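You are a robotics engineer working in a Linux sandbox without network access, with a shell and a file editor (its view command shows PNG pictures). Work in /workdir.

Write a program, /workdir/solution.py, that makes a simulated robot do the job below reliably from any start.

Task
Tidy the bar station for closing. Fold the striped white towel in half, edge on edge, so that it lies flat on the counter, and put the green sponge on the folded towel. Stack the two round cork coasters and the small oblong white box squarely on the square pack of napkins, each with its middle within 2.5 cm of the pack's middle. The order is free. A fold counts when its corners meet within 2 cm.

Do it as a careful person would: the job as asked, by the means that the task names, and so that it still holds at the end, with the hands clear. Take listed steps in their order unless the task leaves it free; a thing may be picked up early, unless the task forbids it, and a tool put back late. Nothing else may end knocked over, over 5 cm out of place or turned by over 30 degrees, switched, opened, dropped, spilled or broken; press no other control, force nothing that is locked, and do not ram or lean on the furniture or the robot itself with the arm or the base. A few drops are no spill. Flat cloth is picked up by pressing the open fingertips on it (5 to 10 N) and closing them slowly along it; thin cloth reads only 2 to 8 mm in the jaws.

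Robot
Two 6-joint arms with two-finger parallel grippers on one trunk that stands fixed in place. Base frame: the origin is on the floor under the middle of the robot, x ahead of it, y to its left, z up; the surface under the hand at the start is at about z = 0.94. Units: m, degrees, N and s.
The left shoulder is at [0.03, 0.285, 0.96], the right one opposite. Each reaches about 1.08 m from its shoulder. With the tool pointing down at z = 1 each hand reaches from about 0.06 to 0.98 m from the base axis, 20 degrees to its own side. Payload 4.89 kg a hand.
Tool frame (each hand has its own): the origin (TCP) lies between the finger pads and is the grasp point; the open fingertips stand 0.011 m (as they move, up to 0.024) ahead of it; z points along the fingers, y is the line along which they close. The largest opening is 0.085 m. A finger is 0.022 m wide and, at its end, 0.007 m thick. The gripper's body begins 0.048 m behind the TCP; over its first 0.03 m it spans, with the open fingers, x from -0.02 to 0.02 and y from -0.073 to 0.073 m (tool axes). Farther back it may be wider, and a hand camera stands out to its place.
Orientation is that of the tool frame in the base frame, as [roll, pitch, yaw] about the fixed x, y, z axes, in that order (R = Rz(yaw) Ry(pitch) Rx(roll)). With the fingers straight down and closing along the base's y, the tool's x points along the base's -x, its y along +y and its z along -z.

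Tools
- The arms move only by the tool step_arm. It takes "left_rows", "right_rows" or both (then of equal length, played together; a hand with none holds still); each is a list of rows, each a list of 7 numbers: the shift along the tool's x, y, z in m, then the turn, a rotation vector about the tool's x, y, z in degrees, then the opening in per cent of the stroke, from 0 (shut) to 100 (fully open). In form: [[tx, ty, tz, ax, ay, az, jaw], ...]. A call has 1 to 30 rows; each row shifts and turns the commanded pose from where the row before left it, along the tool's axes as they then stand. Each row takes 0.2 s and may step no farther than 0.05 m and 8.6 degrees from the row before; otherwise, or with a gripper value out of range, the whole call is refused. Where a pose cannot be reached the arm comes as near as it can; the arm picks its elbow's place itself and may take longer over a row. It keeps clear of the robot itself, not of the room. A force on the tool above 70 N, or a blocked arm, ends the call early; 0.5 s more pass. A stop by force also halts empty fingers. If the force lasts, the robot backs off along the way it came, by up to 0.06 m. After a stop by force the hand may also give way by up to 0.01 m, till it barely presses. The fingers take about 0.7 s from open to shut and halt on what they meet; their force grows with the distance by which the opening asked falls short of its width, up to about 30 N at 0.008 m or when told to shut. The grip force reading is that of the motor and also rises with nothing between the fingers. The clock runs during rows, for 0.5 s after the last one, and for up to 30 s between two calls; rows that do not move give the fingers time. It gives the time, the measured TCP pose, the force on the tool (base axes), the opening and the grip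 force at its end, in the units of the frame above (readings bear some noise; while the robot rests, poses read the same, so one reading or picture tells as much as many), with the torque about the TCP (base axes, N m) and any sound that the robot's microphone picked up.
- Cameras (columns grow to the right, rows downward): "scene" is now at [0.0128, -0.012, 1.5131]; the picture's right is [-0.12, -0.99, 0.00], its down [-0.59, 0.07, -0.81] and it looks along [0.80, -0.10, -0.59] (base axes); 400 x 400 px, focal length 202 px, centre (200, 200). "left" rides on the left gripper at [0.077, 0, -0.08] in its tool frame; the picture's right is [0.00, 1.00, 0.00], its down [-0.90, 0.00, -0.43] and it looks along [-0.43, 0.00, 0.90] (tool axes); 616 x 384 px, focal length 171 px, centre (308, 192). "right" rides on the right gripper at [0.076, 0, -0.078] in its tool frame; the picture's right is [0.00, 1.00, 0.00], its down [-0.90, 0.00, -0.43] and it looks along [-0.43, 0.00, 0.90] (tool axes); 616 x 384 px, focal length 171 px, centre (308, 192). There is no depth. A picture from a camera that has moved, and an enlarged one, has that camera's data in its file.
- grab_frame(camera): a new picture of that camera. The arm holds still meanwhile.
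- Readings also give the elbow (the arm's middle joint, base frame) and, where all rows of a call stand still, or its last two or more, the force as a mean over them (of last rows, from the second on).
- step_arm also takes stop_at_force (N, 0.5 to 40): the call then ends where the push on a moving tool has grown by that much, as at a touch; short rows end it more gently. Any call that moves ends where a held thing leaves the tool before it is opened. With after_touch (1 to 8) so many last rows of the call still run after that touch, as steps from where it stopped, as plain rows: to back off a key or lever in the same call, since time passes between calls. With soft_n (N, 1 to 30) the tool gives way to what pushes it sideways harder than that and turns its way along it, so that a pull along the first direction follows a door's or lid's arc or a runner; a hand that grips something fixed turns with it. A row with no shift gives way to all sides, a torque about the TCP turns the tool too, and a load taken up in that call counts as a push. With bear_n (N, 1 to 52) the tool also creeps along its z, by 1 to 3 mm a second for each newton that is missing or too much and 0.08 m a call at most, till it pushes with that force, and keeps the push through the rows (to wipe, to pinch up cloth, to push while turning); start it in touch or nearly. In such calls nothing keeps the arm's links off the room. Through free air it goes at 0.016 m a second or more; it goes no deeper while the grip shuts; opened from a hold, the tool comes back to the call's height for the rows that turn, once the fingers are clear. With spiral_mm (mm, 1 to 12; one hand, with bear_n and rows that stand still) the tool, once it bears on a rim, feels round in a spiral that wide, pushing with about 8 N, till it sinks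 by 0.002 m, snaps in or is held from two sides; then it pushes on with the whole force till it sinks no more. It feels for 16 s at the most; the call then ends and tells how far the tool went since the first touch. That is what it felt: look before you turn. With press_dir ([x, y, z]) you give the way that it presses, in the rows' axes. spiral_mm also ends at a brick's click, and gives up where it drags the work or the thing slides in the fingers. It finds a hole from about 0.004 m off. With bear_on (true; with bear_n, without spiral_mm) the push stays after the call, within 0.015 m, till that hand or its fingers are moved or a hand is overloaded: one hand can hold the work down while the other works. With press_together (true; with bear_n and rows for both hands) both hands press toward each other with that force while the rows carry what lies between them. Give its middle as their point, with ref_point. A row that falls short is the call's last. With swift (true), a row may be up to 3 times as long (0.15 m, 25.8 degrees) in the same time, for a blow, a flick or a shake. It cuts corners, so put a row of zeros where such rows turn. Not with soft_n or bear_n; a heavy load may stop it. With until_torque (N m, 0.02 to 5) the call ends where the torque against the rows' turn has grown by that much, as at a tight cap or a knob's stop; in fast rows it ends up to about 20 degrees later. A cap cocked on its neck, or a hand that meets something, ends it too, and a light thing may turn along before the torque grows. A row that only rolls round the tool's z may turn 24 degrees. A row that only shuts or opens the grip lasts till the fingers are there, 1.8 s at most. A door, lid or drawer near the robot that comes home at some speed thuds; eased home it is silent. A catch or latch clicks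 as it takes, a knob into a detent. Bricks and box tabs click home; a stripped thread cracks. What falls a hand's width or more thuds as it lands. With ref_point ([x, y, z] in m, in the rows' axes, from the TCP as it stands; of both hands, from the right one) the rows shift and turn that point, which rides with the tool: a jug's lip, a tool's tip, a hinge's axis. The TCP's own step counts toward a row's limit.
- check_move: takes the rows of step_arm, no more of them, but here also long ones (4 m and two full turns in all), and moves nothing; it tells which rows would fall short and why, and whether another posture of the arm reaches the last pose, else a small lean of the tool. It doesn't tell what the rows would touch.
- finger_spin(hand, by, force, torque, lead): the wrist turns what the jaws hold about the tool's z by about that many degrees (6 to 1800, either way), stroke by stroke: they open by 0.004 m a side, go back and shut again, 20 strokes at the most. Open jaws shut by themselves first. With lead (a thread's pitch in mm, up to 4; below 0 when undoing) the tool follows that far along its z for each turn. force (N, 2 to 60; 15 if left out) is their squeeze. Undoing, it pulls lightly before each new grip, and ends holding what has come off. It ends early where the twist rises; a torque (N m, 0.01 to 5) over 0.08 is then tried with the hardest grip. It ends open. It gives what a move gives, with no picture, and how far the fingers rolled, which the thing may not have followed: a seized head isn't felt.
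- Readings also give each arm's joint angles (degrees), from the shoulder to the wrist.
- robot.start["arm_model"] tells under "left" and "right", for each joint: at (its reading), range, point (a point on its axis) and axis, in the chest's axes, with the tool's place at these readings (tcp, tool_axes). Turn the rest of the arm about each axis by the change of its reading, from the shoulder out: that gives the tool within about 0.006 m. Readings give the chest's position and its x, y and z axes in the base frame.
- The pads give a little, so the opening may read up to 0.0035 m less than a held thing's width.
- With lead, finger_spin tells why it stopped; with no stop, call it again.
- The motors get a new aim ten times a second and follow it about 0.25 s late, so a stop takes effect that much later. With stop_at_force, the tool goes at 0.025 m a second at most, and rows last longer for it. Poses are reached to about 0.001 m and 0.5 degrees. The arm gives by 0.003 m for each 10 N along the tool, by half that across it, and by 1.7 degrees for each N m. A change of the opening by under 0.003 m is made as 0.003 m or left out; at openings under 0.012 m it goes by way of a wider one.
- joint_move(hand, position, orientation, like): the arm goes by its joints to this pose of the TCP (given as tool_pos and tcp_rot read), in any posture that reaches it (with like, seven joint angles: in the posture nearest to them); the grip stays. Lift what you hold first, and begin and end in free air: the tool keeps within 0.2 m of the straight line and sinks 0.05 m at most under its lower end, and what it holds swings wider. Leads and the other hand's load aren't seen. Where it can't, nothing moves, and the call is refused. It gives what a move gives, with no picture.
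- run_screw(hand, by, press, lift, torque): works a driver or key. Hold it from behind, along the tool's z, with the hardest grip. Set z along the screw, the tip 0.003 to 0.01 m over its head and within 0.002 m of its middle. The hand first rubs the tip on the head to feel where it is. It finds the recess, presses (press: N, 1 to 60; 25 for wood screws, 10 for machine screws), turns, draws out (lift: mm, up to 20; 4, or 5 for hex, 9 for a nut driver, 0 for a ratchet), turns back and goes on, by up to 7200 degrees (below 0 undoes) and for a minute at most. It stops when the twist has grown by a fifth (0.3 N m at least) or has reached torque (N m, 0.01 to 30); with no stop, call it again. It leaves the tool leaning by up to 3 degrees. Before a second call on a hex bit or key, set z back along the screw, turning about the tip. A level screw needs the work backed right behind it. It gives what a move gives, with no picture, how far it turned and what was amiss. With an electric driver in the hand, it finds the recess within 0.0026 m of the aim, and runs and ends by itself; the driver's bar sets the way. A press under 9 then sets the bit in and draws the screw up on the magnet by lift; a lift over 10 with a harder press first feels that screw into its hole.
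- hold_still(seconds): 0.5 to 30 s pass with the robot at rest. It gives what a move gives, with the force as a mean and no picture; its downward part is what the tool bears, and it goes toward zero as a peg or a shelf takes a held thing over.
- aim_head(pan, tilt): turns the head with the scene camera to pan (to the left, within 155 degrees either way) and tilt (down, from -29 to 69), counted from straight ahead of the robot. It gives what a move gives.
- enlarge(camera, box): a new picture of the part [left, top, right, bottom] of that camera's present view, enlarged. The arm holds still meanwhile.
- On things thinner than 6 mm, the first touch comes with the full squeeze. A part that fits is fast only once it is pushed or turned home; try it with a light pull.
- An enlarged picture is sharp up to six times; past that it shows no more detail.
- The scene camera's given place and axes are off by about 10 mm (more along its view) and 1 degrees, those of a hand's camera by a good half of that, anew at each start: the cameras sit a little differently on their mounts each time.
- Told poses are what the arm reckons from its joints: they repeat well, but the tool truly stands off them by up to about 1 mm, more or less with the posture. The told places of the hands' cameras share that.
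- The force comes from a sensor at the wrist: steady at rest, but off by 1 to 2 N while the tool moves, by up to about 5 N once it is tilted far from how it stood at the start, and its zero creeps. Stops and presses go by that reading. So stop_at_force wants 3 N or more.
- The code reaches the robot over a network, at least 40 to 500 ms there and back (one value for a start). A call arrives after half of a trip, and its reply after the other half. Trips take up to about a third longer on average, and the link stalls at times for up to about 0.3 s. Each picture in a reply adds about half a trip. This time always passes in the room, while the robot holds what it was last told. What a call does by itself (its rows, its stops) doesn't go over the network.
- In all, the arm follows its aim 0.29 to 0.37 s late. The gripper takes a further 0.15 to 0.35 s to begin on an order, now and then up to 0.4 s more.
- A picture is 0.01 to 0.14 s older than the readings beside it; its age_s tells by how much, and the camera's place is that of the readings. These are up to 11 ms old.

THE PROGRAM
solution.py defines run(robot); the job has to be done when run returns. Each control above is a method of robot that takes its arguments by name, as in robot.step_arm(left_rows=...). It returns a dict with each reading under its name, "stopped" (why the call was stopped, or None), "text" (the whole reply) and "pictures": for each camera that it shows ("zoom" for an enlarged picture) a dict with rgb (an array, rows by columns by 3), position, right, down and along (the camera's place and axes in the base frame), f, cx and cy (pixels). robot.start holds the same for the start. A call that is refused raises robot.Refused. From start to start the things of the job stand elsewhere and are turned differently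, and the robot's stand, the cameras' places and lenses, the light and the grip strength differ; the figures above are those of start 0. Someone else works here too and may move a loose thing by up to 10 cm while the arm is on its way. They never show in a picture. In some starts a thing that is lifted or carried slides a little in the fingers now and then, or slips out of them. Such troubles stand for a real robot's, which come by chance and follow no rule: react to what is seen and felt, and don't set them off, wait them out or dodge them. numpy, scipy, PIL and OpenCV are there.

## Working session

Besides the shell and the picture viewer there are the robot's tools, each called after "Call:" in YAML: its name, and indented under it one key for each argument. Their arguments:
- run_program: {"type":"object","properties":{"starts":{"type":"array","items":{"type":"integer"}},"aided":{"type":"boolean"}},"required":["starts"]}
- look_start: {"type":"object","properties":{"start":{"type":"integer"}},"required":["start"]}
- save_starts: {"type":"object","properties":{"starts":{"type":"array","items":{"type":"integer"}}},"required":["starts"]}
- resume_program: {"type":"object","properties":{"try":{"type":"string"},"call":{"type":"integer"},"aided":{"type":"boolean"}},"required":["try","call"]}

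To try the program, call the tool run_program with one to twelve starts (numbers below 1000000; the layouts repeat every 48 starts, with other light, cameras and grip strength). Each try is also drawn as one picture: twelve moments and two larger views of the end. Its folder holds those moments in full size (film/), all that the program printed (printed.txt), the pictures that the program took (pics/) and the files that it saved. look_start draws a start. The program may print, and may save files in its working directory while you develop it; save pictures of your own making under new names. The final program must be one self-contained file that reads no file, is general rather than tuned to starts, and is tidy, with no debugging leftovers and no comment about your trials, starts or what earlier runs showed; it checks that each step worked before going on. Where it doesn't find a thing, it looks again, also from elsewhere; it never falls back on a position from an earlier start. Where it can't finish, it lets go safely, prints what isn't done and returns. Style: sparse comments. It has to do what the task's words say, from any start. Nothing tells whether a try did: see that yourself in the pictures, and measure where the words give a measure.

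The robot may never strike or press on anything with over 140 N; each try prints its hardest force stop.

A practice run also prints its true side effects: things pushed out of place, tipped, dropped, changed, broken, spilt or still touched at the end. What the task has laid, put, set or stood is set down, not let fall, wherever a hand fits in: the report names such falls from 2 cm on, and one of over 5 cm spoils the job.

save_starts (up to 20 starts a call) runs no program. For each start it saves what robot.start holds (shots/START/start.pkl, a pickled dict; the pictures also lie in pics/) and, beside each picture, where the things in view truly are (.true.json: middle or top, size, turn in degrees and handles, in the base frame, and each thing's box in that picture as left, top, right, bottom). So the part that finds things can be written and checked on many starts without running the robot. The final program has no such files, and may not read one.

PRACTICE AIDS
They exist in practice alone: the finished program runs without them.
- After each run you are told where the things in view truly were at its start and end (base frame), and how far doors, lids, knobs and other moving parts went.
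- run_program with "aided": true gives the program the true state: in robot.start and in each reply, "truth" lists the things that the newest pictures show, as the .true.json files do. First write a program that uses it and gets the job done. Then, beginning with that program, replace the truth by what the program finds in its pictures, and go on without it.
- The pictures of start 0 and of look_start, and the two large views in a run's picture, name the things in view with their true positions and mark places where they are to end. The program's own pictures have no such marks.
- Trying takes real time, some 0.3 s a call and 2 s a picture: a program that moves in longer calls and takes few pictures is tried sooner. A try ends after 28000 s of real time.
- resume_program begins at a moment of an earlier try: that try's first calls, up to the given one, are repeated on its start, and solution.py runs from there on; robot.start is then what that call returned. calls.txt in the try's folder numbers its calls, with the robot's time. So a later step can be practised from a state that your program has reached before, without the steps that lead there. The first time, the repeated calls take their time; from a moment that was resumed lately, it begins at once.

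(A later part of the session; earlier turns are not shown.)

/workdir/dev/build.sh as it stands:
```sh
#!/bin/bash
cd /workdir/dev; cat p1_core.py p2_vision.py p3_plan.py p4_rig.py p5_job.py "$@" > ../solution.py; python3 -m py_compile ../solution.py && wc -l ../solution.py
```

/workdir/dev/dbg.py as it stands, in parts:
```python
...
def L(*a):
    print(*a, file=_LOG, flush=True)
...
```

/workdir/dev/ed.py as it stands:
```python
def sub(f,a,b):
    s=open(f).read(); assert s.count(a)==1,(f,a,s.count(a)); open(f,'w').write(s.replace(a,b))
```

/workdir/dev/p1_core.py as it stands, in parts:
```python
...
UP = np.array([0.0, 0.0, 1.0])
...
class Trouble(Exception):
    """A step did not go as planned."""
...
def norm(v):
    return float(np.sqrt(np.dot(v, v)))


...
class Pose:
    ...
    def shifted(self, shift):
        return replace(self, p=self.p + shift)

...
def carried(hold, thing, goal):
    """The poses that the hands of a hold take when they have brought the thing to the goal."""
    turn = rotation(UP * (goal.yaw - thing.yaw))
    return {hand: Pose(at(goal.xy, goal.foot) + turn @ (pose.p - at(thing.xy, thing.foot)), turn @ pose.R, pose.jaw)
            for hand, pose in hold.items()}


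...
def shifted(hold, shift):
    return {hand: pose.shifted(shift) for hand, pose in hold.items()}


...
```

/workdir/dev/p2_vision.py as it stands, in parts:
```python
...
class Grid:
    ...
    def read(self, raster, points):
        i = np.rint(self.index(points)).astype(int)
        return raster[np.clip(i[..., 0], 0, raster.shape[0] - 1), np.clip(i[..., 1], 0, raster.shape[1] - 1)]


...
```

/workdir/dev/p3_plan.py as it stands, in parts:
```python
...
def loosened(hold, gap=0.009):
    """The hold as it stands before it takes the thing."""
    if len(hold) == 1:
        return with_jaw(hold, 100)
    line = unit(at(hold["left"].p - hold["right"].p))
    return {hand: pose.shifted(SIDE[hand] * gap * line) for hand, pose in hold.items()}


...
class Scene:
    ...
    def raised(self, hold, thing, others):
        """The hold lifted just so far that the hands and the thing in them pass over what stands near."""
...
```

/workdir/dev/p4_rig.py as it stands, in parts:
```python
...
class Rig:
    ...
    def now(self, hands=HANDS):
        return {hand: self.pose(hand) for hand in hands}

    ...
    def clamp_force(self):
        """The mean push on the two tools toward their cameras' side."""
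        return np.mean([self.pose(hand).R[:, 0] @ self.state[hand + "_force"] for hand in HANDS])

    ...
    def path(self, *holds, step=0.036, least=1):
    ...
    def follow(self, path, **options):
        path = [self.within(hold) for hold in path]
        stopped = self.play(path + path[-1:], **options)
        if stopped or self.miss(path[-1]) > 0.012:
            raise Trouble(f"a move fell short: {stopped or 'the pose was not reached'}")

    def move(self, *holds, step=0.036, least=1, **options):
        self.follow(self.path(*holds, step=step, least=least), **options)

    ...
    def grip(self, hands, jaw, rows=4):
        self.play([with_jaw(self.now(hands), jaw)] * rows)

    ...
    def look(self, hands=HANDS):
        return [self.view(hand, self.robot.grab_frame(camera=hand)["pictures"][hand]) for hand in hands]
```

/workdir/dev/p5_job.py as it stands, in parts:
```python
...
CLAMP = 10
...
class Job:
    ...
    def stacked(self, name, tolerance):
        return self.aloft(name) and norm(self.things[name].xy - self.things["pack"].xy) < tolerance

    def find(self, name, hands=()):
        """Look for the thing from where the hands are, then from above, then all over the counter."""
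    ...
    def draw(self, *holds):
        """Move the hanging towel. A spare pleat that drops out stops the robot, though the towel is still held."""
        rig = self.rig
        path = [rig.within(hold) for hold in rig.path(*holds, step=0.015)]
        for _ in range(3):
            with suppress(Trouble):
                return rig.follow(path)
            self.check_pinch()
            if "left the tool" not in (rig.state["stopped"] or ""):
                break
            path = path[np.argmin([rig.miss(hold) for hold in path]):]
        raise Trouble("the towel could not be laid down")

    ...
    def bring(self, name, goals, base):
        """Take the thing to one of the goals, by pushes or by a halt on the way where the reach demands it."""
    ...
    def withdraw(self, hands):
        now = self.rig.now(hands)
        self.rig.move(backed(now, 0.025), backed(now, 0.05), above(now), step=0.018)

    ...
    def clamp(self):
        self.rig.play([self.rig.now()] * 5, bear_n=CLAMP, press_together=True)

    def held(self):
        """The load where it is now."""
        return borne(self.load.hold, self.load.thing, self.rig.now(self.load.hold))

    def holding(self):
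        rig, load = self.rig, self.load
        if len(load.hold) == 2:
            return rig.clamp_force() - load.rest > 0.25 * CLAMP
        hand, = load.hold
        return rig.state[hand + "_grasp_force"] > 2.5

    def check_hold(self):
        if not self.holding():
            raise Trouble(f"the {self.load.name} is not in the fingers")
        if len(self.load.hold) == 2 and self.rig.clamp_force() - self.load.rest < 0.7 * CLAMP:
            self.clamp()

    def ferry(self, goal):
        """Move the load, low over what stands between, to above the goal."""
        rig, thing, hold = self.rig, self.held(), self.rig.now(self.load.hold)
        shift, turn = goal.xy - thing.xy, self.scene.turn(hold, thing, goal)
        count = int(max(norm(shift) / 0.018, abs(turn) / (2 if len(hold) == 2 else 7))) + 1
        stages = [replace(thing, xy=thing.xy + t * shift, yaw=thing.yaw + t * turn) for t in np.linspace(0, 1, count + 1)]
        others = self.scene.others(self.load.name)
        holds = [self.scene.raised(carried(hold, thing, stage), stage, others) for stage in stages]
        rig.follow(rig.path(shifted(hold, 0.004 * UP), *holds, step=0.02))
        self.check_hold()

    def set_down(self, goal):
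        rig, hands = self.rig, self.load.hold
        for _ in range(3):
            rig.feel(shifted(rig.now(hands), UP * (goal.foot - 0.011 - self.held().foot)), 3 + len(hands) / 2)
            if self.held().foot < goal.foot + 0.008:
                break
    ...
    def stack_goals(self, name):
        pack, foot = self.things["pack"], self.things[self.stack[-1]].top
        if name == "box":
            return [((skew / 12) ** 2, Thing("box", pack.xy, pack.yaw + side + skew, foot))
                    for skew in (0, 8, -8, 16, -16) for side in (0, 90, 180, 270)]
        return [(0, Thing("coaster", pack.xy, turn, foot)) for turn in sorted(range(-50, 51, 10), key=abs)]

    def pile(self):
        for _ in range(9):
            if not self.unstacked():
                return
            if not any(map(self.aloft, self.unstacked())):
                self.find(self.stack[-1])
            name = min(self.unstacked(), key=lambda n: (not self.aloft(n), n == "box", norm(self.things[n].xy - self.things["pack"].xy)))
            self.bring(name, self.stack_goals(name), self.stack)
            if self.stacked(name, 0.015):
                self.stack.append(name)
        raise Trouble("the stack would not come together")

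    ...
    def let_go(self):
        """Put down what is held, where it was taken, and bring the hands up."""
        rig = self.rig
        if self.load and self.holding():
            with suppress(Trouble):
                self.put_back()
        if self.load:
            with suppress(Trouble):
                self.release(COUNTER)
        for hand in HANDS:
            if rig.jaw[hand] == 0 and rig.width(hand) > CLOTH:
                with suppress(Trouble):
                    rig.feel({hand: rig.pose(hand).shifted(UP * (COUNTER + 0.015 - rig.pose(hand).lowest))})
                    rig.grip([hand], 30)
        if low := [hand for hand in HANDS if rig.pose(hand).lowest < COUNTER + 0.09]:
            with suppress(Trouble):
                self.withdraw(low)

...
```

```bash
cd /workdir/dev; cat > stop1.py <<'E'

_pile = Job.pile
class _Quit(BaseException): pass
def _p(self):
    try: _pile(self)
    except Trouble as t:
        print('T', t); self.let_go(); self.rig.look(); raise RuntimeError('stop after first trouble')
Job.pile = _p
E
./build.sh dbg.py stop1.py; grep -h -A1 "^holding" ../runs/02[678]_start*/log.txt ../runs/030_start*/log.txt | grep -- "->" | awk '{print $2, $3}' | sort -k2 -n | awk '$2!="" {printf "%s:%s ", substr($1,1,1), $2}' | cut -c1-3000
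```

```text
1545 ../solution.py
T:-1.6 T:-1.3 T:-1.3 T:-1.2 F:-1.1 F:-1.1 T:-1.1 T:-0.9 T:-0.8 F:-0.7 T:-0.7 T:-0.7 T:-0.7 T:-0.7 T:-0.6 T:-0.6 T:-0.6 T:-0.6 T:-0.6 T:-0.6 T:-0.6 T:-0.6 T:-0.6 F:-0.5 T:-0.5 T:-0.5 T:-0.5 T:-0.5 T:-0.5 T:-0.5 T:-0.5 T:-0.5 T:-0.5 T:-0.5 T:-0.5 T:-0.4 T:-0.4 T:-0.4 T:-0.4 T:-0.4 T:-0.4 T:-0.4 T:-0.4 T:-0.4 T:-0.4 T:-0.3 T:-0.3 T:-0.3 T:-0.3 T:-0.3 T:-0.3 T:-0.3 T:-0.3 T:-0.3 T:-0.3 T:-0.3 T:-0.3 T:-0.3 T:-0.3 T:-0.3 T:-0.3 T:-0.2 T:-0.2 T:-0.2 T:-0.2 T:-0.2 T:-0.2 T:-0.2 T:-0.2 T:-0.2 T:-0.2 T:-0.2 T:-0.2 T:-0.2 F:-0.1 F:-0.1 T:-0.1 T:-0.1 T:-0.1 T:-0.1 T:-0.1 T:-0.1 T:-0.1 T:-0.1 T:-0.1 T:-0.1 T:-0.1 T:-0.1 T:-0.1 T:-0.1 T:-0.1 T:-0.1 T:-0.1 T:-0.1 T:-0.1 F:-0.0 F:-0.0 F:0.0 F:0.0 F:0.0 T:-0.0 T:-0.0 T:-0.0 T:-0.0 T:-0.0 T:-0.0 T:-0.0 T:-0.0 T:-0.0 T:-0.0 T:-0.0 T:-0.0 T:0.0 T:0.0 T:0.0 T:0.0 T:0.0 T:0.0 F:0.1 F:0.1 T:0.1 T:0.1 T:0.1 T:0.1 T:0.1 T:0.1 T:0.1 T:0.1 T:0.1 F:0.2 T:0.2 T:0.2 T:0.2 T:0.2 T:0.2 T:0.2 T:0.2 T:0.2 T:0.3 T:0.3 T:0.3 T:0.3 T:0.3 T:0.3 T:0.3 T:0.3 F:0.4 F:0.4 T:0.4 T:0.4 T:0.4 T:0.4 T:0.4 T:0.4 T:0.5 T:0.5 T:0.5 T:0.5 T:0.5 T:0.5 F:0.6 F:0.6 T:0.6 F:0.7 T:0.7 T:0.8 T:0.8 F:0.9 T:0.9 T:0.9 T:1.2 T:1.2 T:1.2 T:1.3 T:1.6 T:1.6 T:1.6 F:2.0 F:2.0 F:2.3 F:2.3 T:3.4 T:3.6 T:4.0 T:4.3 T:4.4 T:5.2 T:5.2 T:5.3 T:5.7 T:5.8 T:5.8 T:5.8 T:5.9 T:6.0 T:6.0 T:6.0 T:6.0 T:6.2 T:6.2 T:6.2 T:6.3 T:6.3 T:6.4 T:6.4 T:6.5 T:6.5 T:6.6 T:6.7 T:6.7 T:6.8 T:6.9 T:6.9 T:7.0 T:7.0 T:7.0 T:7.1 T:7.1 T:7.2 T:7.2 T:7.2 T:7.2 T:7.3 T:7.3 T:7.4 T:7.4 T:7.4 T:7.5 T:7.8 T:7.8 T:7.8 T:7.8 T:7.8 T:7.9 T:7.9 T:8.0 T:8.0 T:8.1 T:8.1 T:8.1 T:8.2 T:8.3 T:8.3 T:8.3 T:8.3 T:8.3 T:8.3 T:8.3 T:8.3 T:8.4 T:8.4 T:8.5 T:8.5 T:8.5 T:8.5 T:8.5 T:8.5 T:8.6 T:8.6 T:8.8 T:8.8 T:8.9 T:8.9 T:8.9 T:8.9 T:9.0 T:9.0 T:9.0 T:9.0 T:9.0 T:9.1 T:9.1 T:9.1 T:9.1 T:9.2 T:9.2 T:9.2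 T:9.2 T:9.2 T:9.2 T:9.2 T:9.2 T:9.2 T:9.2 T:9.2 T:9.3 T:9.3 T:9.3 T:9.3 T:9.4 T:9.4 T:9.4 T:9.4 T:9.4 T:9.4 T:9.4 T:9.5 T:9.5 T:9.5 T:9.5 T:9.6 T:9.6 T:9.6 T:9.6 T:9.6 T:9.6 T:9.6 T:9.6 T:9.6 T:9.7 T:9.7 T:9.7 T:9.8 T:9.8 T:9.8 T:9.9 T:9.9 T:9.9 T:9.9 T:9.9 T:9.9 T:9.9 T:9.9 T:9.9 T:10.0 T:10.0 T:10.0 T:10.0 T:10.0 T:10.1 T:10.1 T:10.1 T:10.1 T:10.1 T:10.1 T:10.1 T:10.2 T:10.2 T:10.2 T:10.2 T:10.2 T:10.3 T:10.3 T:10.3 T:10.3 T:10.4 T:10.4 T:10.4 T:10.4 T:10.4 T:10.5 T:10.5 T:10.5 T:10.6 T:10.6 T:10.7 T:10.8 T:10.8 T:10.9 T:10.9 T:11.0 T:11.0 T:11.0 T:11.1 T:11.2 T:11.3 T:11.3 T:11.4 T:11.6 T:11.6 T:11.7 T:11.8 T:12.4 T:14.4 
```

Call:
run_program:
  starts: [48,82]
  aided: true

```text
start 48: the program ran to its end; ended at 175 s after 81 calls; force stops 0; side effects: none; picture: runs/032_start48/film.png
truly, at the start (base frame, m): bar towel middle [0.956, -0.131, 0.941], its own corners [[0.81, 0.027, 0.941], [0.808, -0.275, 0.941], [1.092, -0.283, 0.941], [1.094, 0.018, 0.943]], 100% lying open; mixing counter top [0.74, 0.7, 0.94], turned -90.0 degrees; coaster middle [1.065, 0.153, 0.943], turned 76.0 degrees; napkin pack middle [0.558, 0.174, 0.96], turned -180.0 degrees; coaster middle [1.055, 0.328, 0.943], turned -45.0 degrees; cocktail pick box middle [0.57, 0.008, 0.955], turned -90.0 degrees; sponge middle [0.449, -0.214, 0.956]
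truly, at the end (base frame, m): bar towel middle [0.783, -0.089, 0.942], its own corners [[0.857, 0.064, 0.941], [0.844, -0.238, 0.941], [0.851, -0.239, 0.943], [0.855, 0.062, 0.945]], 53% lying open; coaster middle [0.556, 0.175, 0.983], turned 86.0 degrees; napkin pack middle [0.558, 0.174, 0.96], turned -180.0 degrees; coaster middle [1.055, 0.328, 0.943], turned -45.0 degrees; cocktail pick box middle [0.57, 0.008, 0.955], turned -90.0 degrees; sponge middle [0.788, -0.091, 0.958]; rinser plate middle [0.805, 0.388, 0.963], slid to -0.0 (shut 0.0, open 0.006); small shaker tin middle [0.725, 0.625, 1.183], turned -90.0 degrees
truly, parts that move: rinser plate slides from 0 (shut) to 6 (open) mm: -0 at the start, -0 to -0 on the way, -0 at the end
T the second coaster is not in the fingers
CRASH RuntimeError('stop after first trouble')

start 82: the program ran to its end; ended at 224 s after 110 calls; force stops 0; side effects: none; picture: runs/032_start82/film.png
truly, at the start (base frame, m): bar towel middle [0.956, -0.131, 0.941], its own corners [[0.81, 0.026, 0.941], [0.808, -0.275, 0.941], [1.092, -0.283, 0.941], [1.094, 0.018, 0.943]], 100% lying open; mixing counter top [0.74, 0.7, 0.94], turned -90.0 degrees; coaster middle [1.029, 0.089, 0.943], turned 173.0 degrees; napkin pack middle [0.593, 0.239, 0.96], turned -150.0 degrees; coaster middle [0.95, 0.271, 0.943], turned -71.0 degrees; cocktail pick box middle [0.423, 0.095, 0.955], turned -90.0 degrees; sponge middle [0.58, -0.221, 0.956]; rinser plate middle [0.805, 0.388, 0.963], slid to -0.0 (shut 0.0, open 0.006); small shaker tin middle [0.725, 0.625, 1.183], turned -90.0 degrees
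truly, at the end (base frame, m): bar towel middle [0.771, -0.117, 0.942], its own corners [[0.849, 0.033, 0.941], [0.832, -0.268, 0.941], [0.838, -0.267, 0.943], [0.84, 0.034, 0.945]], 52% lying open; coaster middle [0.593, 0.239, 0.989], turned 180.0 degrees; napkin pack middle [0.593, 0.239, 0.96], turned -150.0 degrees; coaster middle [0.592, 0.237, 0.983], turned -82.0 degrees; cocktail pick box middle [0.423, 0.095, 0.955], turned -90.0 degrees; sponge middle [0.775, -0.122, 0.958]; rinser plate middle [0.805, 0.388, 0.963], slid to -0.0 (shut 0.0, open 0.006); small shaker tin middle [0.725, 0.625, 1.183], turned -90.0 degrees; shaker tin middle [0.725, 0.625, 1.05], turned -90.0 degrees
truly, parts that move: rinser plate slides from 0 (shut) to 6 (open) mm: -0 at the start, -0 to -0 on the way, -0 at the end
T the second coaster is not in the fingers
CRASH RuntimeError('stop after first trouble')
```

```bash
cd /workdir; for s in 48 82; do echo == $s; grep -v refine runs/032_start$s/log.txt | grep -n -B22 -A10 "TROUBLE in ferry" | cut -c1-250; done
```

```text
== 48
90-  #66 t=146 2s n=10 l[0.999,0.146,1.072] F[-1.2,-1.,0.6] w85.2 g0 
91-find second coaster
92-  ** #67 coaster now at [1.004, 0.088, 0.943] tilt 0
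93-spot second coaster
94-  -> True [1.004,0.088] yaw 0 foot 0.940 true [1.004, 0.088, 0.943] tilt 0 err 0.3
95-  #68 t=152 4s n=26 l[0.96,0.159,1.074] F[-0.9,-1.3,0.6] w85.2 g0 r[0.959,0.018,1.077] F[0.9,0.1,0.5] w85.2 g0 
96-spot second coaster
97-  -> True [1.006,0.088] yaw 0 foot 0.940 true [1.004, 0.088, 0.943] tilt 0 err 2.1
98-carry second coaster
99-take second coaster
100-  #71 t=155 2s n=5 l[0.962,0.158,1.] F[-0.5,-1.2,0.6] w0.0 g17 r[0.962,0.017,1.] F[1.4,0.2,0.5] w0.0 g23 
101-  #72 t=158 3s n=12 stop_at_force=4 l[0.995,0.159,0.965] F[-1.1,-1.4,0.7] w0.0 g17 r[0.996,0.017,0.965] F[0.4,0.3,0.8] w0.0 g24 
102-  #73 t=159 1s n=2 stop_at_force=4 l[0.995,0.16,0.962] F[0.,-1.7,4.1] w0.0 g17 
103-  #74 t=160 1s n=2 stop_at_force=4 r[0.994,0.017,0.961] F[1.8,0.2,2.3] w0.0 g23 
104-  #75 t=162 2s n=4 l[0.995,0.152,0.962] F[-1.3,1.2,4.3] w0.0 g17 r[0.995,0.025,0.961] F[1.3,-1.7,2.3] w0.0 g23 
105-  #76 t=164 3s n=5 bear_n=10 press_together=True l[0.995,0.15,0.962] F[-0.4,10.,4.4] w0.0 g19 r[0.995,0.027,0.961] F[0.7,-9.7,2.7] w0.0 g19 
106-holding
107-  -> True 10.6 [-90.  41.  -2.]
108-ferry
109-  #77 t=170 11s n=30 l[0.537,0.234,1.014] F[-0.2,-0.9,0.2] w0.0 g17 r[0.557,0.113,1.017] F[1.,-0.8,0.1] w0.0 g19 
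110-holding
111-  -> False 0.9 [-90.  41.  -2.]
112:  TROUBLE in ferry the second coaster is not in the fingers
113-  TROUBLE in carry the second coaster is not in the fingers
114-  TROUBLE in bring the second coaster is not in the fingers
115-  TROUBLE in pile the second coaster is not in the fingers
116-let_go
117-holding
118-  -> False 0.9 [-90.  41.  -2.]
119-release
120-  #78 t=172 2s n=5 l[0.535,0.246,1.018] F[-0.5,-1.7,0.7] w0.0 g17 r[0.558,0.102,1.021] F[1.,0.4,-0.2] w0.0 g23 
121-  #79 t=175 3s n=10 l[0.502,0.24,1.131] F[-0.5,-1.2,0.3] w84.8 g0 r[0.526,0.096,1.134] F[0.7,0.2,-0.7] w85.2 g0 
122-  ** #80 coaster now at [0.556, 0.175, 0.983] tilt 0
== 82
140-  #95 t=195 2s n=10 l[1.002,0.123,1.079] F[-0.3,0.2,-0.8] w85.2 g0 
141-find second coaster
142-  ** #96 coaster now at [1.019, 0.054, 0.943] tilt 0
143-spot second coaster
144-  -> True [1.02,0.053] yaw 0 foot 0.940 true [1.019, 0.054, 0.943] tilt 0 err 1.1
145-  #97 t=201 9s n=25 l[0.976,0.125,1.075] F[0.3,0.3,0.3] w85.2 g0 r[0.977,-0.02,1.076] F[-1.7,-0.4,0.9] w85.2 g0 
146-spot second coaster
147-  -> True [1.02,0.054] yaw 0 foot 0.940 true [1.019, 0.054, 0.943] tilt 0 err 0.6
148-carry second coaster
149-take second coaster
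150-  #100 t=203 3s n=5 l[0.975,0.124,0.999] F[0.1,0.1,0.1] w0.0 g29 r[0.975,-0.017,1.] F[-1.5,-0.8,0.8] w0.0 g33 
151-  #101 t=206 7s n=12 stop_at_force=4 l[1.007,0.125,0.965] F[-0.3,-0.2,0.3] w0.0 g30 r[1.008,-0.017,0.965] F[-1.6,-0.7,0.9] w0.0 g33 
152-  #102 t=208 2s n=2 stop_at_force=4 l[1.008,0.126,0.961] F[0.7,0.,3.1] w0.0 g29 
153-  #103 t=209 2s n=2 stop_at_force=4 r[1.009,-0.017,0.962] F[-1.4,-1.2,3.6] w0.0 g33 
154-  #104 t=210 4s n=4 l[1.008,0.117,0.961] F[0.4,2.5,3.3] w0.0 g30 r[1.009,-0.009,0.962] F[-1.9,-3.1,4.5] w0.0 g33 
155-  #105 t=212 6s n=5 bear_n=10 press_together=True l[1.008,0.116,0.961] F[-0.6,10.1,3.2] w0.0 g31 r[1.009,-0.008,0.961] F[-3.,-9.6,4.2] w0.0 g30 
156-holding
157-  -> True 9.5 [-91.  41.  -2.]
158-ferry
159-  #106 t=219 27s n=30 l[0.573,0.299,1.02] F[1.1,0.,0.2] w0.0 g30 r[0.592,0.177,1.022] F[-1.,-0.5,0.] w0.0 g33 
160-holding
161-  -> False -0.1 [-91.  41.  -2.]
162:  TROUBLE in ferry the second coaster is not in the fingers
163-  TROUBLE in carry the second coaster is not in the fingers
164-  TROUBLE in bring the second coaster is not in the fingers
165-  TROUBLE in pile the second coaster is not in the fingers
166-let_go
167-holding
168-  -> False -0.1 [-91.  41.  -2.]
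169-release
170-  #107 t=220 3s n=5 l[0.57,0.311,1.024] F[0.7,0.1,0.4] w0.0 g30 r[0.593,0.167,1.026] F[-1.1,-0.3,-0.1] w0.0 g33 
171-  #108 t=223 4s n=10 l[0.539,0.305,1.137] F[0.6,0.3,-0.4] w85.2 g0 r[0.561,0.161,1.139] F[-1.4,-0.6,-0.6] w84.8 g0 
172-Traceback (most recent call last):
```

```bash
cd /workdir; python3 - <<'E'
import glob,re
# clamp force before and after each two-hand ferry
for d in sorted(glob.glob('runs/02[678]_start*')+glob.glob('runs/03[02]_start*')):
    try: L=open(d+'/log.txt').read().split('\n')
    except OSError: continue
    for i,l in enumerate(L):
        if l.startswith('ferry') and ' r[' in L[i+1] and ' l[' in L[i+1]:
            j=next(k for k in range(i,len(L)) if L[k].startswith('holding'))
            p=next(k for k in range(i,0,-1) if L[k].startswith('holding'))
            a=L[p+1].split(); b=L[j+1].split()
            if float(b[2])<6.3: print(d[5:],a[2],b[2],' '.join(b[3:]),'|',re.findall(r'l\[[^ ]*\]',L[p-1]),re.findall(r'l\[[^ ]*\]',L[j-1]), re.findall(r'F\[[^ ]*\]',L[j-1]))
E
```

```text
026_start0 11.7 4.3 [-90. 36. -2.] | ['l[0.979,0.124,0.962]'] ['l[0.538,0.234,1.014]'] ['F[-2.8,1.9,0.7]', 'F[2.1,-3.9,-0.3]']
026_start0 9.4 5.3 [-61. 36. 18.] | ['l[0.865,0.266,0.961]'] ['l[0.618,0.139,1.02]'] ['F[-4.5,2.3,0.9]', 'F[4.4,-4.6,0.]']
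026_start10 9.6 2.3 [-41. 22. 22.] | ['l[0.79,0.197,0.964]'] ['l[0.55,0.088,1.016]'] ['F[-3.1,1.9,2.3]', 'F[1.1,-2.,-0.2]']
026_start10 9.6 5.2 [-71. 39. 13.] | ['l[0.898,0.233,0.962]'] ['l[0.601,0.128,1.021]'] ['F[-2.9,5.,2.1]', 'F[0.9,-5.1,-1.]']
026_start14 9.7 6.0 [-90. 8. -2.] | ['l[0.544,-0.044,0.965]'] ['l[0.823,0.186,1.016]'] ['F[0.6,6.1,-0.4]', 'F[-1.2,-5.7,1.3]']
026_start24 7.8 6.0 [-91. 41. -2.] | ['l[0.705,0.148,1.015]'] ['l[0.682,0.275,1.018]'] ['F[-6.,4.6,-2.]', 'F[4.,-4.9,-0.8]']
026_start25 10.4 3.6 [-91. 41. -2.] | ['l[1.01,0.094,0.961]'] ['l[0.744,0.037,1.02]'] ['F[0.7,2.9,0.5]', 'F[-1.,-3.6,-1.6]']
026_start33 10.1 4.4 [-111. 29. -12.] | ['l[0.576,-0.284,0.964]'] ['l[0.672,-0.134,1.021]'] ['F[3.3,1.9,-0.8]', 'F[-4.,-2.6,-1.2]']
026_start41 9.6 5.2 [-100. -0. -2.] | ['l[0.475,0.06,0.965]'] ['l[0.606,0.033,1.017]'] ['F[3.7,3.9,-0.4]', 'F[-3.8,-3.5,-0.5]']
027_start24 9.3 5.8 [-91. 41. -2.] | ['l[1.,0.118,0.963]'] ['l[0.683,0.277,1.015]'] ['F[-5.2,5.2,-2.2]', 'F[4.2,-4.9,-1.2]']
028_start10 9.3 5.7 [-81. 41. 5.] | ['l[0.988,0.115,0.962]'] ['l[0.665,0.017,1.021]'] ['F[-2.6,5.5,1.8]', 'F[0.3,-6.,-0.9]']
028_start17 9.9 3.4 [-130. 15. -15.] | ['l[0.517,0.054,0.965]'] ['l[0.888,0.009,1.021]'] ['F[2.,5.1,-0.3]', 'F[-1.8,-1.8,0.6]']
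028_start19 7.1 6.0 [-110. 13. -7.] | ['l[0.508,-0.228,0.965]'] ['l[0.854,0.082,1.022]'] ['F[3.,5.7,-0.1]', 'F[-3.4,-5.9,0.]']
028_start22 9.8 5.8 [-51. 21. 15.] | ['l[0.42,0.007,0.964]'] ['l[0.887,-0.057,1.025]'] ['F[1.,5.7,-1.]', 'F[-1.3,-6.1,0.7]']
028_start28 9.9 5.9 [-120. -1. -2.] | ['l[0.507,0.046,0.965]'] ['l[0.671,0.07,1.016]'] ['F[1.9,5.6,-0.1]', 'F[-2.5,-5.5,0.4]']
028_start44 10.3 4.0 [-71. 35. 10.] | ['l[0.902,0.213,0.962]'] ['l[0.577,0.075,1.015]'] ['F[0.3,3.5,-0.7]', 'F[1.3,-5.1,-0.7]']
030_start32 9.3 5.8 [-100. 15. -5.] | ['l[0.537,-0.241,0.965]'] ['l[0.885,0.097,1.02]'] ['F[0.1,6.5,-0.7]', 'F[-1.6,-6.2,0.2]']
030_start38 11.3 6.0 [-100. -0. -2.] | ['l[0.521,-0.084,0.964]'] ['l[0.808,0.08,1.014]'] ['F[3.1,3.1,1.1]', 'F[-2.8,-5.1,-0.1]']
030_start38 10.3 6.2 [-90. 8. -2.] | ['l[0.508,-0.081,0.964]'] ['l[0.831,0.057,1.017]'] ['F[2.7,4.8,-0.5]', 'F[-2.4,-5.8,0.2]']
030_start40 8.4 6.2 [-100. 14. -5.] | ['l[0.847,-0.021,1.022]'] ['l[0.46,-0.181,1.]'] ['F[1.2,7.,-0.5]', 'F[-0.9,-6.9,1.3]']
030_start47 9.4 6.2 [-90. 0. -2.] | ['l[0.511,-0.042,0.965]'] ['l[0.61,0.009,1.016]'] ['F[0.2,5.8,0.4]', 'F[-0.3,-6.7,-0.6]']
032_start48 10.6 0.9 [-90. 41. -2.] | ['l[0.995,0.15,0.962]'] ['l[0.537,0.234,1.014]'] ['F[-0.2,-0.9,0.2]', 'F[1.,-0.8,0.1]']
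032_start82 10.4 3.3 [-71. 39. 12.] | ['l[0.891,0.237,0.961]'] ['l[0.562,0.293,1.013]'] ['F[0.5,3.2,0.5]', 'F[0.8,-3.3,-0.3]']
032_start82 9.5 -0.1 [-91. 41. -2.] | ['l[1.008,0.116,0.961]'] ['l[0.573,0.299,1.02]'] ['F[1.1,0.,0.2]', 'F[-1.,-0.5,0.]']
```

```bash
cd /workdir/dev; python3 - <<'E'
from ed import sub
f='p5_job.py'
sub(f,'''    def check_hold(self):
        if not self.holding():
            raise Trouble(f"the {self.load.name} is not in the fingers")
        if len(self.load.hold) == 2 and self.rig.clamp_force() - self.load.rest < 0.7 * CLAMP:
            self.clamp()

    def ferry(self, goal):
        """Move the load, low over what stands between, to above the goal."""
        rig, thing, hold = self.rig, self.held(), self.rig.now(self.load.hold)
        shift, turn = goal.xy - thing.xy, self.scene.turn(hold, thing, goal)
        count = int(max(norm(shift) / 0.018, abs(turn) / (2 if len(hold) == 2 else 7))) + 1
        stages = [replace(thing, xy=thing.xy + t * shift, yaw=thing.yaw + t * turn) for t in np.linspace(0, 1, count + 1)]
        others = self.scene.others(self.load.name)
        holds = [self.scene.raised(carried(hold, thing, stage), stage, others) for stage in stages]
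        rig.follow(rig.path(shifted(hold, 0.004 * UP), *holds, step=0.02))
        self.check_hold()
''','''    def check_hold(self):
        rig, clamped = self.rig, len(self.load.hold) == 2
        if clamped and not self.holding():
            rig.move(loosened(rig.now(), -0.002))
        if not self.holding():
            raise Trouble(f"the {self.load.name} is not in the fingers")
        if clamped and rig.clamp_force() - self.load.rest < 0.8 * CLAMP:
            self.clamp()

    def ferry(self, goal):
        """Move the load, low over what stands between, to above the goal. A clamp slackens on the way, so it goes in legs."""
        rig, start, hands = self.rig, self.held(), self.load.hold
        shift, turn = goal.xy - start.xy, self.scene.turn(rig.now(hands), start, goal)
        count = int(max(norm(shift) / 0.018, abs(turn) / (2 if len(hands) == 2 else 7))) + 1
        stages = [replace(start, xy=start.xy + t * shift, yaw=start.yaw + t * turn) for t in np.linspace(0, 1, count + 1)]
        others, lift = self.scene.others(self.load.name), [shifted(rig.now(hands), 0.004 * UP)]
        for leg in np.array_split(stages, count // 6 + 1 if len(hands) == 2 else 1):
            holds = [self.scene.raised(carried(rig.now(hands), self.held(), stage), stage, others) for stage in leg]
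            rig.follow(rig.path(*lift, *holds, step=0.02))
            self.check_hold()
            lift = []
''')
sub(f,'''            self.bring(name, self.stack_goals(name), self.stack)
            if self.stacked''','''            if not self.stacked(name, 0.015):
                self.bring(name, self.stack_goals(name), self.stack)
            if self.stacked''')
sub(f,'''        """Put down what is held, where it was taken, and bring the hands up."""
        rig = self.rig
        if self.load and self.holding():''','''        """Put down what is held, where it was taken, bring the hands up and see where it lies."""
        rig, load = self.rig, self.load
        if load and self.holding():''')
sub(f,'''            with suppress(Trouble):
                self.withdraw(low)
''','''            with suppress(Trouble):
                self.withdraw(low)
        if load:
            with suppress(Trouble):
                self.find(load.name)
''')
E
cat > inj2.py <<'E'

# fault: on chosen layouts pretend the clamp is lost at the end of a coaster's ferry
import json
def which(robot):
    mine = np.array([t['centre'] for t in robot.start['truth'] if t['name'] in ('coaster', 'napkin pack')])
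    def d(s):
        T = np.array([t['centre'] for c in ('scene', 'left', 'right') for t in json.load(open(f'/workdir/shots/{s}/pics/000_{c}.true.json'))['things'] if t['name'] in ('coaster', 'napkin pack')])
        return np.linalg.norm(mine[:, None] - T, axis=-1).min(axis=1).sum()
    return min(range(48), key=d)
FAULT = []
_fe = Job.ferry
def _f(self, goal):
    _fe(self, goal)
    if len(self.stack) in FAULT and self.load.name != 'sponge' and goal.foot > 0.97:
        FAULT.remove(len(self.stack)); L('!! INJECT')
        if len(self.load.hold) == 2: self.rig.move(loosened(self.rig.now(), 0.004))
        else: self.rig.grip(self.load.hold, 85)
        raise Trouble('injected drop on the stack')
Job.ferry = _f
_run2 = run
def run(robot):
    FAULT[:] = {17: [1], 19: [2, 3]}.get(which(robot), []); print('faults', FAULT)
    _run2(robot)
E
./build.sh dbg.py inj2.py
```

```text
1569 ../solution.py
```

Call:
run_program:
  starts: [48,82,73,92,65,67]
  aided: true

```text
start 48: the program ran to its end; ended at 321 s after 161 calls; force stops 0; side effects: none; picture: runs/033_start48/film.png
truly, at the start (base frame, m): bar towel middle [0.956, -0.131, 0.941], its own corners [[0.81, 0.027, 0.941], [0.808, -0.275, 0.941], [1.092, -0.283, 0.941], [1.094, 0.018, 0.943]], 100% lying open; mixing counter top [0.74, 0.7, 0.94], turned -90.0 degrees; coaster middle [1.065, 0.153, 0.943], turned 76.0 degrees; napkin pack middle [0.558, 0.174, 0.96], turned -180.0 degrees; coaster middle [1.055, 0.328, 0.943], turned -45.0 degrees; cocktail pick box middle [0.57, 0.008, 0.955], turned -90.0 degrees; sponge middle [0.449, -0.214, 0.956]
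truly, at the end (base frame, m): bar towel middle [0.786, -0.089, 0.942], its own corners [[0.867, 0.061, 0.941], [0.848, -0.24, 0.941], [0.852, -0.238, 0.943], [0.854, 0.064, 0.945]], 52% lying open; mixing counter top [0.74, 0.7, 0.94], turned -90.0 degrees; coaster middle [0.558, 0.175, 0.983], turned 86.0 degrees; napkin pack middle [0.558, 0.174, 0.96], turned -180.0 degrees; coaster middle [0.557, 0.172, 0.989], turned -49.0 degrees; cocktail pick box middle [0.559, 0.176, 1.007], turned -90.0 degrees; sponge middle [0.788, -0.091, 0.958]; small shaker tin middle [0.725, 0.625, 1.183], turned -90.0 degrees
truly, parts that move: rinser plate slides from 0 (shut) to 6 (open) mm: -0 at the start, -0 to -0 on the way, -0 at the end
faults []

start 82: the program ran to its end; ended at 286 s after 152 calls; force stops 0; side effects: none; picture: runs/033_start82/film.png
truly, at the start (base frame, m): bar towel middle [0.956, -0.131, 0.941], its own corners [[0.81, 0.026, 0.941], [0.808, -0.275, 0.941], [1.092, -0.283, 0.941], [1.094, 0.018, 0.943]], 100% lying open; mixing counter top [0.74, 0.7, 0.94], turned -90.0 degrees; coaster middle [1.029, 0.089, 0.943], turned 173.0 degrees; napkin pack middle [0.593, 0.239, 0.96], turned -150.0 degrees; coaster middle [0.95, 0.271, 0.943], turned -71.0 degrees; cocktail pick box middle [0.423, 0.095, 0.955], turned -90.0 degrees; sponge middle [0.58, -0.221, 0.956]; rinser plate middle [0.805, 0.388, 0.963], slid to -0.0 (shut 0.0, open 0.006); small shaker tin middle [0.725, 0.625, 1.183], turned -90.0 degrees
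truly, at the end (base frame, m): bar towel middle [0.773, -0.118, 0.942], its own corners [[0.858, 0.029, 0.941], [0.831, -0.271, 0.941], [0.837, -0.268, 0.943], [0.844, 0.033, 0.945]], 53% lying open; coaster middle [0.592, 0.239, 0.989], turned -179.0 degrees; napkin pack middle [0.593, 0.239, 0.96], turned -150.0 degrees; coaster middle [0.593, 0.237, 0.983], turned -81.0 degrees; cocktail pick box middle [0.594, 0.239, 1.007], turned -60.0 degrees; sponge middle [0.775, -0.122, 0.958]; small shaker tin middle [0.725, 0.625, 1.183], turned -90.0 degrees
truly, parts that move: rinser plate slides from 0 (shut) to 6 (open) mm: -0 at the start, -0 to -0 on the way, -0 at the end
faults []

start 73: the program ran to its end; ended at 422 s after 174 calls; force stops 0; side effects: none; picture: runs/033_start73/film.png
truly, at the start (base frame, m): bar towel middle [0.956, -0.131, 0.941], its own corners [[0.81, 0.027, 0.941], [0.808, -0.275, 0.941], [1.092, -0.283, 0.941], [1.094, 0.018, 0.943]], 100% lying open; mixing counter top [0.74, 0.7, 0.94], turned -90.0 degrees; coaster middle [1.063, 0.113, 0.943], turned 19.0 degrees; napkin pack middle [0.822, 0.092, 0.96], turned 65.0 degrees; coaster middle [0.969, 0.262, 0.943], turned 137.0 degrees; cocktail pick box middle [0.421, 0.054, 0.955], turned -90.0 degrees; sponge middle [0.693, 0.049, 0.956]; small shaker tin middle [0.725, 0.625, 1.183], turned -90.0 degrees; rinser plate middle [0.805, 0.388, 0.963], slid to -0.0 (shut 0.0, open 0.006)
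truly, at the end (base frame, m): bar towel middle [0.765, -0.129, 0.942], its own corners [[0.845, 0.02, 0.941], [0.825, -0.281, 0.941], [0.831, -0.278, 0.943], [0.834, 0.023, 0.945]], 52% lying open; coaster middle [0.82, 0.092, 0.989], turned 20.0 degrees; napkin pack middle [0.822, 0.092, 0.96], turned 65.0 degrees; coaster middle [0.821, 0.093, 0.983], turned 135.0 degrees; cocktail pick box middle [0.822, 0.094, 1.007], turned -116.0 degrees; sponge middle [0.768, -0.131, 0.958]; small shaker tin middle [0.725, 0.625, 1.183], turned -90.0 degrees
truly, parts that move: rinser plate slides from 0 (shut) to 6 (open) mm: -0 at the start, -0 to -0 on the way, -0 at the end
faults []

start 92: the program ran to its end; ended at 322 s after 165 calls; force stops 0; side effects: none; picture: runs/033_start92/film.png
truly, at the start (base frame, m): bar towel middle [0.956, -0.131, 0.941], its own corners [[0.81, 0.027, 0.941], [0.808, -0.275, 0.941], [1.092, -0.283, 0.941], [1.094, 0.018, 0.943]], 100% lying open; mixing counter top [0.74, 0.7, 0.94], turned -90.0 degrees; coaster middle [0.975, 0.198, 0.943], turned 74.0 degrees; napkin pack middle [0.597, 0.015, 0.96], turned 163.0 degrees; coaster middle [1.018, 0.36, 0.943], turned 104.0 degrees; cocktail pick box middle [0.446, 0.021, 0.955], turned -90.0 degrees; sponge middle [0.648, -0.21, 0.956]; rinser plate middle [0.805, 0.388, 0.963], slid to -0.0 (shut 0.0, open 0.006)
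truly, at the end (base frame, m): bar towel middle [0.794, -0.069, 0.942], its own corners [[0.864, 0.09, 0.941], [0.866, -0.212, 0.941], [0.858, -0.222, 0.943], [0.861, 0.08, 0.945]], 53% lying open; coaster middle [0.595, 0.015, 0.983], turned 73.0 degrees; napkin pack middle [0.597, 0.015, 0.96], turned 163.0 degrees; coaster middle [0.595, 0.014, 0.989], turned 92.0 degrees; cocktail pick box middle [0.597, 0.014, 1.007], turned -107.0 degrees; sponge middle [0.797, -0.071, 0.958]; small shaker tin middle [0.725, 0.625, 1.183], turned -90.0 degrees
truly, parts that move: rinser plate slides from 0 (shut) to 6 (open) mm: -0 at the start, -0 to -0 on the way, -0 at the end
faults []

start 65: the program ran to its end; ended at 258 s after 119 calls; force stops 0; side effects: none; picture: runs/033_start65/film.png
truly, at the start (base frame, m): bar towel middle [0.544, 0.231, 0.941], its own corners [[0.69, 0.073, 0.941], [0.692, 0.375, 0.941], [0.408, 0.383, 0.941], [0.406, 0.082, 0.943]], 100% lying open; coaster middle [0.48, 0.001, 0.943], turned 49.0 degrees; napkin pack middle [0.875, -0.05, 0.96], turned 179.0 degrees; coaster middle [0.506, -0.199, 0.943], turned 170.0 degrees; cocktail pick box middle [0.994, -0.035, 0.955], turned 90.0 degrees; sponge middle [0.824, 0.156, 0.956]; rinser plate middle [0.695, -0.288, 0.963], slid to -0.0 (shut 0.0, open 0.006)
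truly, at the end (base frame, m): bar towel middle [0.505, 0.231, 0.942], its own corners [[0.569, 0.073, 0.943], [0.582, 0.374, 0.943], [0.581, 0.377, 0.941], [0.563, 0.076, 0.941]], 51% lying open; coaster middle [0.873, -0.051, 0.989], turned 80.0 degrees; napkin pack middle [0.875, -0.05, 0.96], turned 179.0 degrees; coaster middle [0.873, -0.054, 0.983], turned 148.0 degrees; cocktail pick box middle [0.875, -0.052, 1.007], turned 89.0 degrees; sponge middle [0.508, 0.23, 0.958]; ice block middle [0.64, -0.508, 1.01], turned 85.0 degrees; cutting board middle [0.579, -0.584, 0.96], turned 92.0 degrees; rinser plate middle [0.695, -0.288, 0.963], slid to -0.0 (shut 0.0, open 0.006); small shaker tin middle [0.775, -0.525, 1.183], turned 90.0 degrees
truly, parts that move: rinser plate slides from 0 (shut) to 6 (open) mm: -0 at the start, -0 to -0 on the way, -0 at the end
faults [1]
Trouble: injected drop on the stack

start 67: the program ran to its end; ended at 237 s after 123 calls; force stops 0; side effects: none; picture: runs/033_start67/film.png
truly, at the start (base frame, m): bar towel middle [0.544, 0.231, 0.941], its own corners [[0.69, 0.073, 0.941], [0.692, 0.375, 0.941], [0.408, 0.383, 0.941], [0.406, 0.082, 0.943]], 100% lying open; coaster middle [0.448, -0.023, 0.943], turned -119.0 degrees; napkin pack middle [0.835, 0.025, 0.96], turned -124.0 degrees; coaster middle [0.445, -0.252, 0.943], turned 160.0 degrees; cocktail pick box middle [0.937, 0.312, 0.955], turned 90.0 degrees; sponge middle [0.759, 0.276, 0.956]
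truly, at the end (base frame, m): bar towel middle [0.502, 0.232, 0.942], its own corners [[0.571, 0.076, 0.943], [0.571, 0.378, 0.943], [0.574, 0.38, 0.941], [0.565, 0.078, 0.941]], 52% lying open; coaster middle [0.836, 0.023, 0.983], turned -140.0 degrees; napkin pack middle [0.835, 0.025, 0.96], turned -124.0 degrees; coaster middle [0.836, 0.023, 0.989], turned 149.0 degrees; cocktail pick box middle [0.837, 0.023, 1.007], turned 56.0 degrees; sponge middle [0.506, 0.233, 0.958]; ice block middle [0.64, -0.508, 1.01], turned 85.0 degrees; cutting board middle [0.579, -0.584, 0.96], turned 92.0 degrees; rinser plate middle [0.695, -0.288, 0.963], slid to -0.0 (shut 0.0, open 0.006); small shaker tin middle [0.775, -0.525, 1.183], turned 90.0 degrees
truly, parts that move: rinser plate slides from 0 (shut) to 6 (open) mm: -0 at the start, -0 to -0 on the way, -0 at the end
faults [2, 3]
Trouble: injected drop on the stack
Trouble: injected drop on the stack
```

```bash
cd /workdir; python3 - <<'E'
import glob,re,ast,numpy as np
for d in sorted(glob.glob('runs/033_start*')):
    L=open(d+'/log.txt').read().split('\n'); out=[]
    for i,l in enumerate(L):
        if l.startswith('ferry') and ' r[' in L[i+1] and ' l[' in L[i+1]:
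            seq=[]
            for k in range(i+1,len(L)):
                if L[k].startswith(('set_down','stack_has','let_go','!!')): break
                if L[k].startswith('holding') and L[k-1].lstrip().startswith('#'): seq.append(L[k+1].split()[2])
                if 'press_together' in L[k]: seq.append('c')
            out.append(' '.join(seq))
    print(d[5:],out)
E
grep -h -B1 -A0 "corners" runs/033_start82/log.txt | cut -c1-260 | head -20
```

```text
033_start48 ['8.9 7.8 c 9.7 8.8 6.7 c', '8.5 7.9 c 9.8 8.9']
033_start65 ['8.8 9.6 9.9 8.9', '8.3 9.1 9.2 8.8']
033_start67 ['6.5 c 12.1 10.2 11.2', '8.4 7.8 c 11.0 10.4 9.4']
033_start73 ['5.4 c 7.6 c', '6.7 c 6.1 c 7.5 c']
033_start82 ['8.7 8.2 7.3 c 10.2', '7.9 c 8.9 8.5 6.7 c 8.1']
033_start92 ['6.8 c 8.2 7.1 c 8.6', '9.2 7.8 c 9.5 7.8 c']
see_towel
  -> corners [[0.812,0.024],[0.81,-0.27],[1.09,-0.28],[1.106,0.012]] [0.306,0.296] [[0.81, 0.026, 0.941], [0.808, -0.275, 0.941], [1.092, -0.283, 0.941], [1.094, 0.018, 0.943]] 0.943
see_towel
  -> corners [[0.81,0.026],[0.808,-0.274],[1.086,-0.282],[1.096,0.018]] [0.309,0.295] [[0.81, 0.026, 0.941], [0.808, -0.275, 0.941], [1.092, -0.283, 0.941], [1.094, 0.018, 0.943]] 0.943
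see_towel
  -> corners [[0.81,0.026],[0.808,-0.274],[1.086,-0.282],[1.096,0.018]] [0.309,0.295] [[0.81, 0.026, 0.941], [0.808, -0.275, 0.941], [1.092, -0.283, 0.941], [1.094, 0.018, 0.943]] 0.943
--
see_towel
  -> corners [[0.812,0.026],[0.81,-0.274],[1.086,-0.282],[1.096,0.018]] [0.31,0.293] [[0.81, 0.026, 0.941], [0.808, -0.275, 0.941], [1.092, -0.283, 0.941], [1.094, 0.018, 0.943]] 0.943
--
see_towel
  -> corners [[0.674,0.038],[0.67,-0.26],[0.952,-0.27],[0.958,0.03]] [0.312,0.29] [[0.673, 0.041, 0.941], [0.668, -0.261, 0.941], [0.952, -0.272, 0.941], [0.956, 0.03, 0.943]] 0.943
--
see_towel
  -> corners [[0.674,0.038],[0.67,-0.26],[0.95,-0.272],[0.958,0.03]] [0.31,0.29] [[0.673, 0.041, 0.941], [0.668, -0.261, 0.941], [0.952, -0.272, 0.941], [0.956, 0.03, 0.943]] 0.943
--
see_towel
  -> corners [[0.713,0.035],[0.695,-0.273],[0.837,-0.271],[0.857,0.031]] [0.318,0.149] [[0.858, 0.029, 0.941], [0.831, -0.272, 0.941], [0.837, -0.268, 0.943], [0.844, 0.033, 0.945]] 0.949
```

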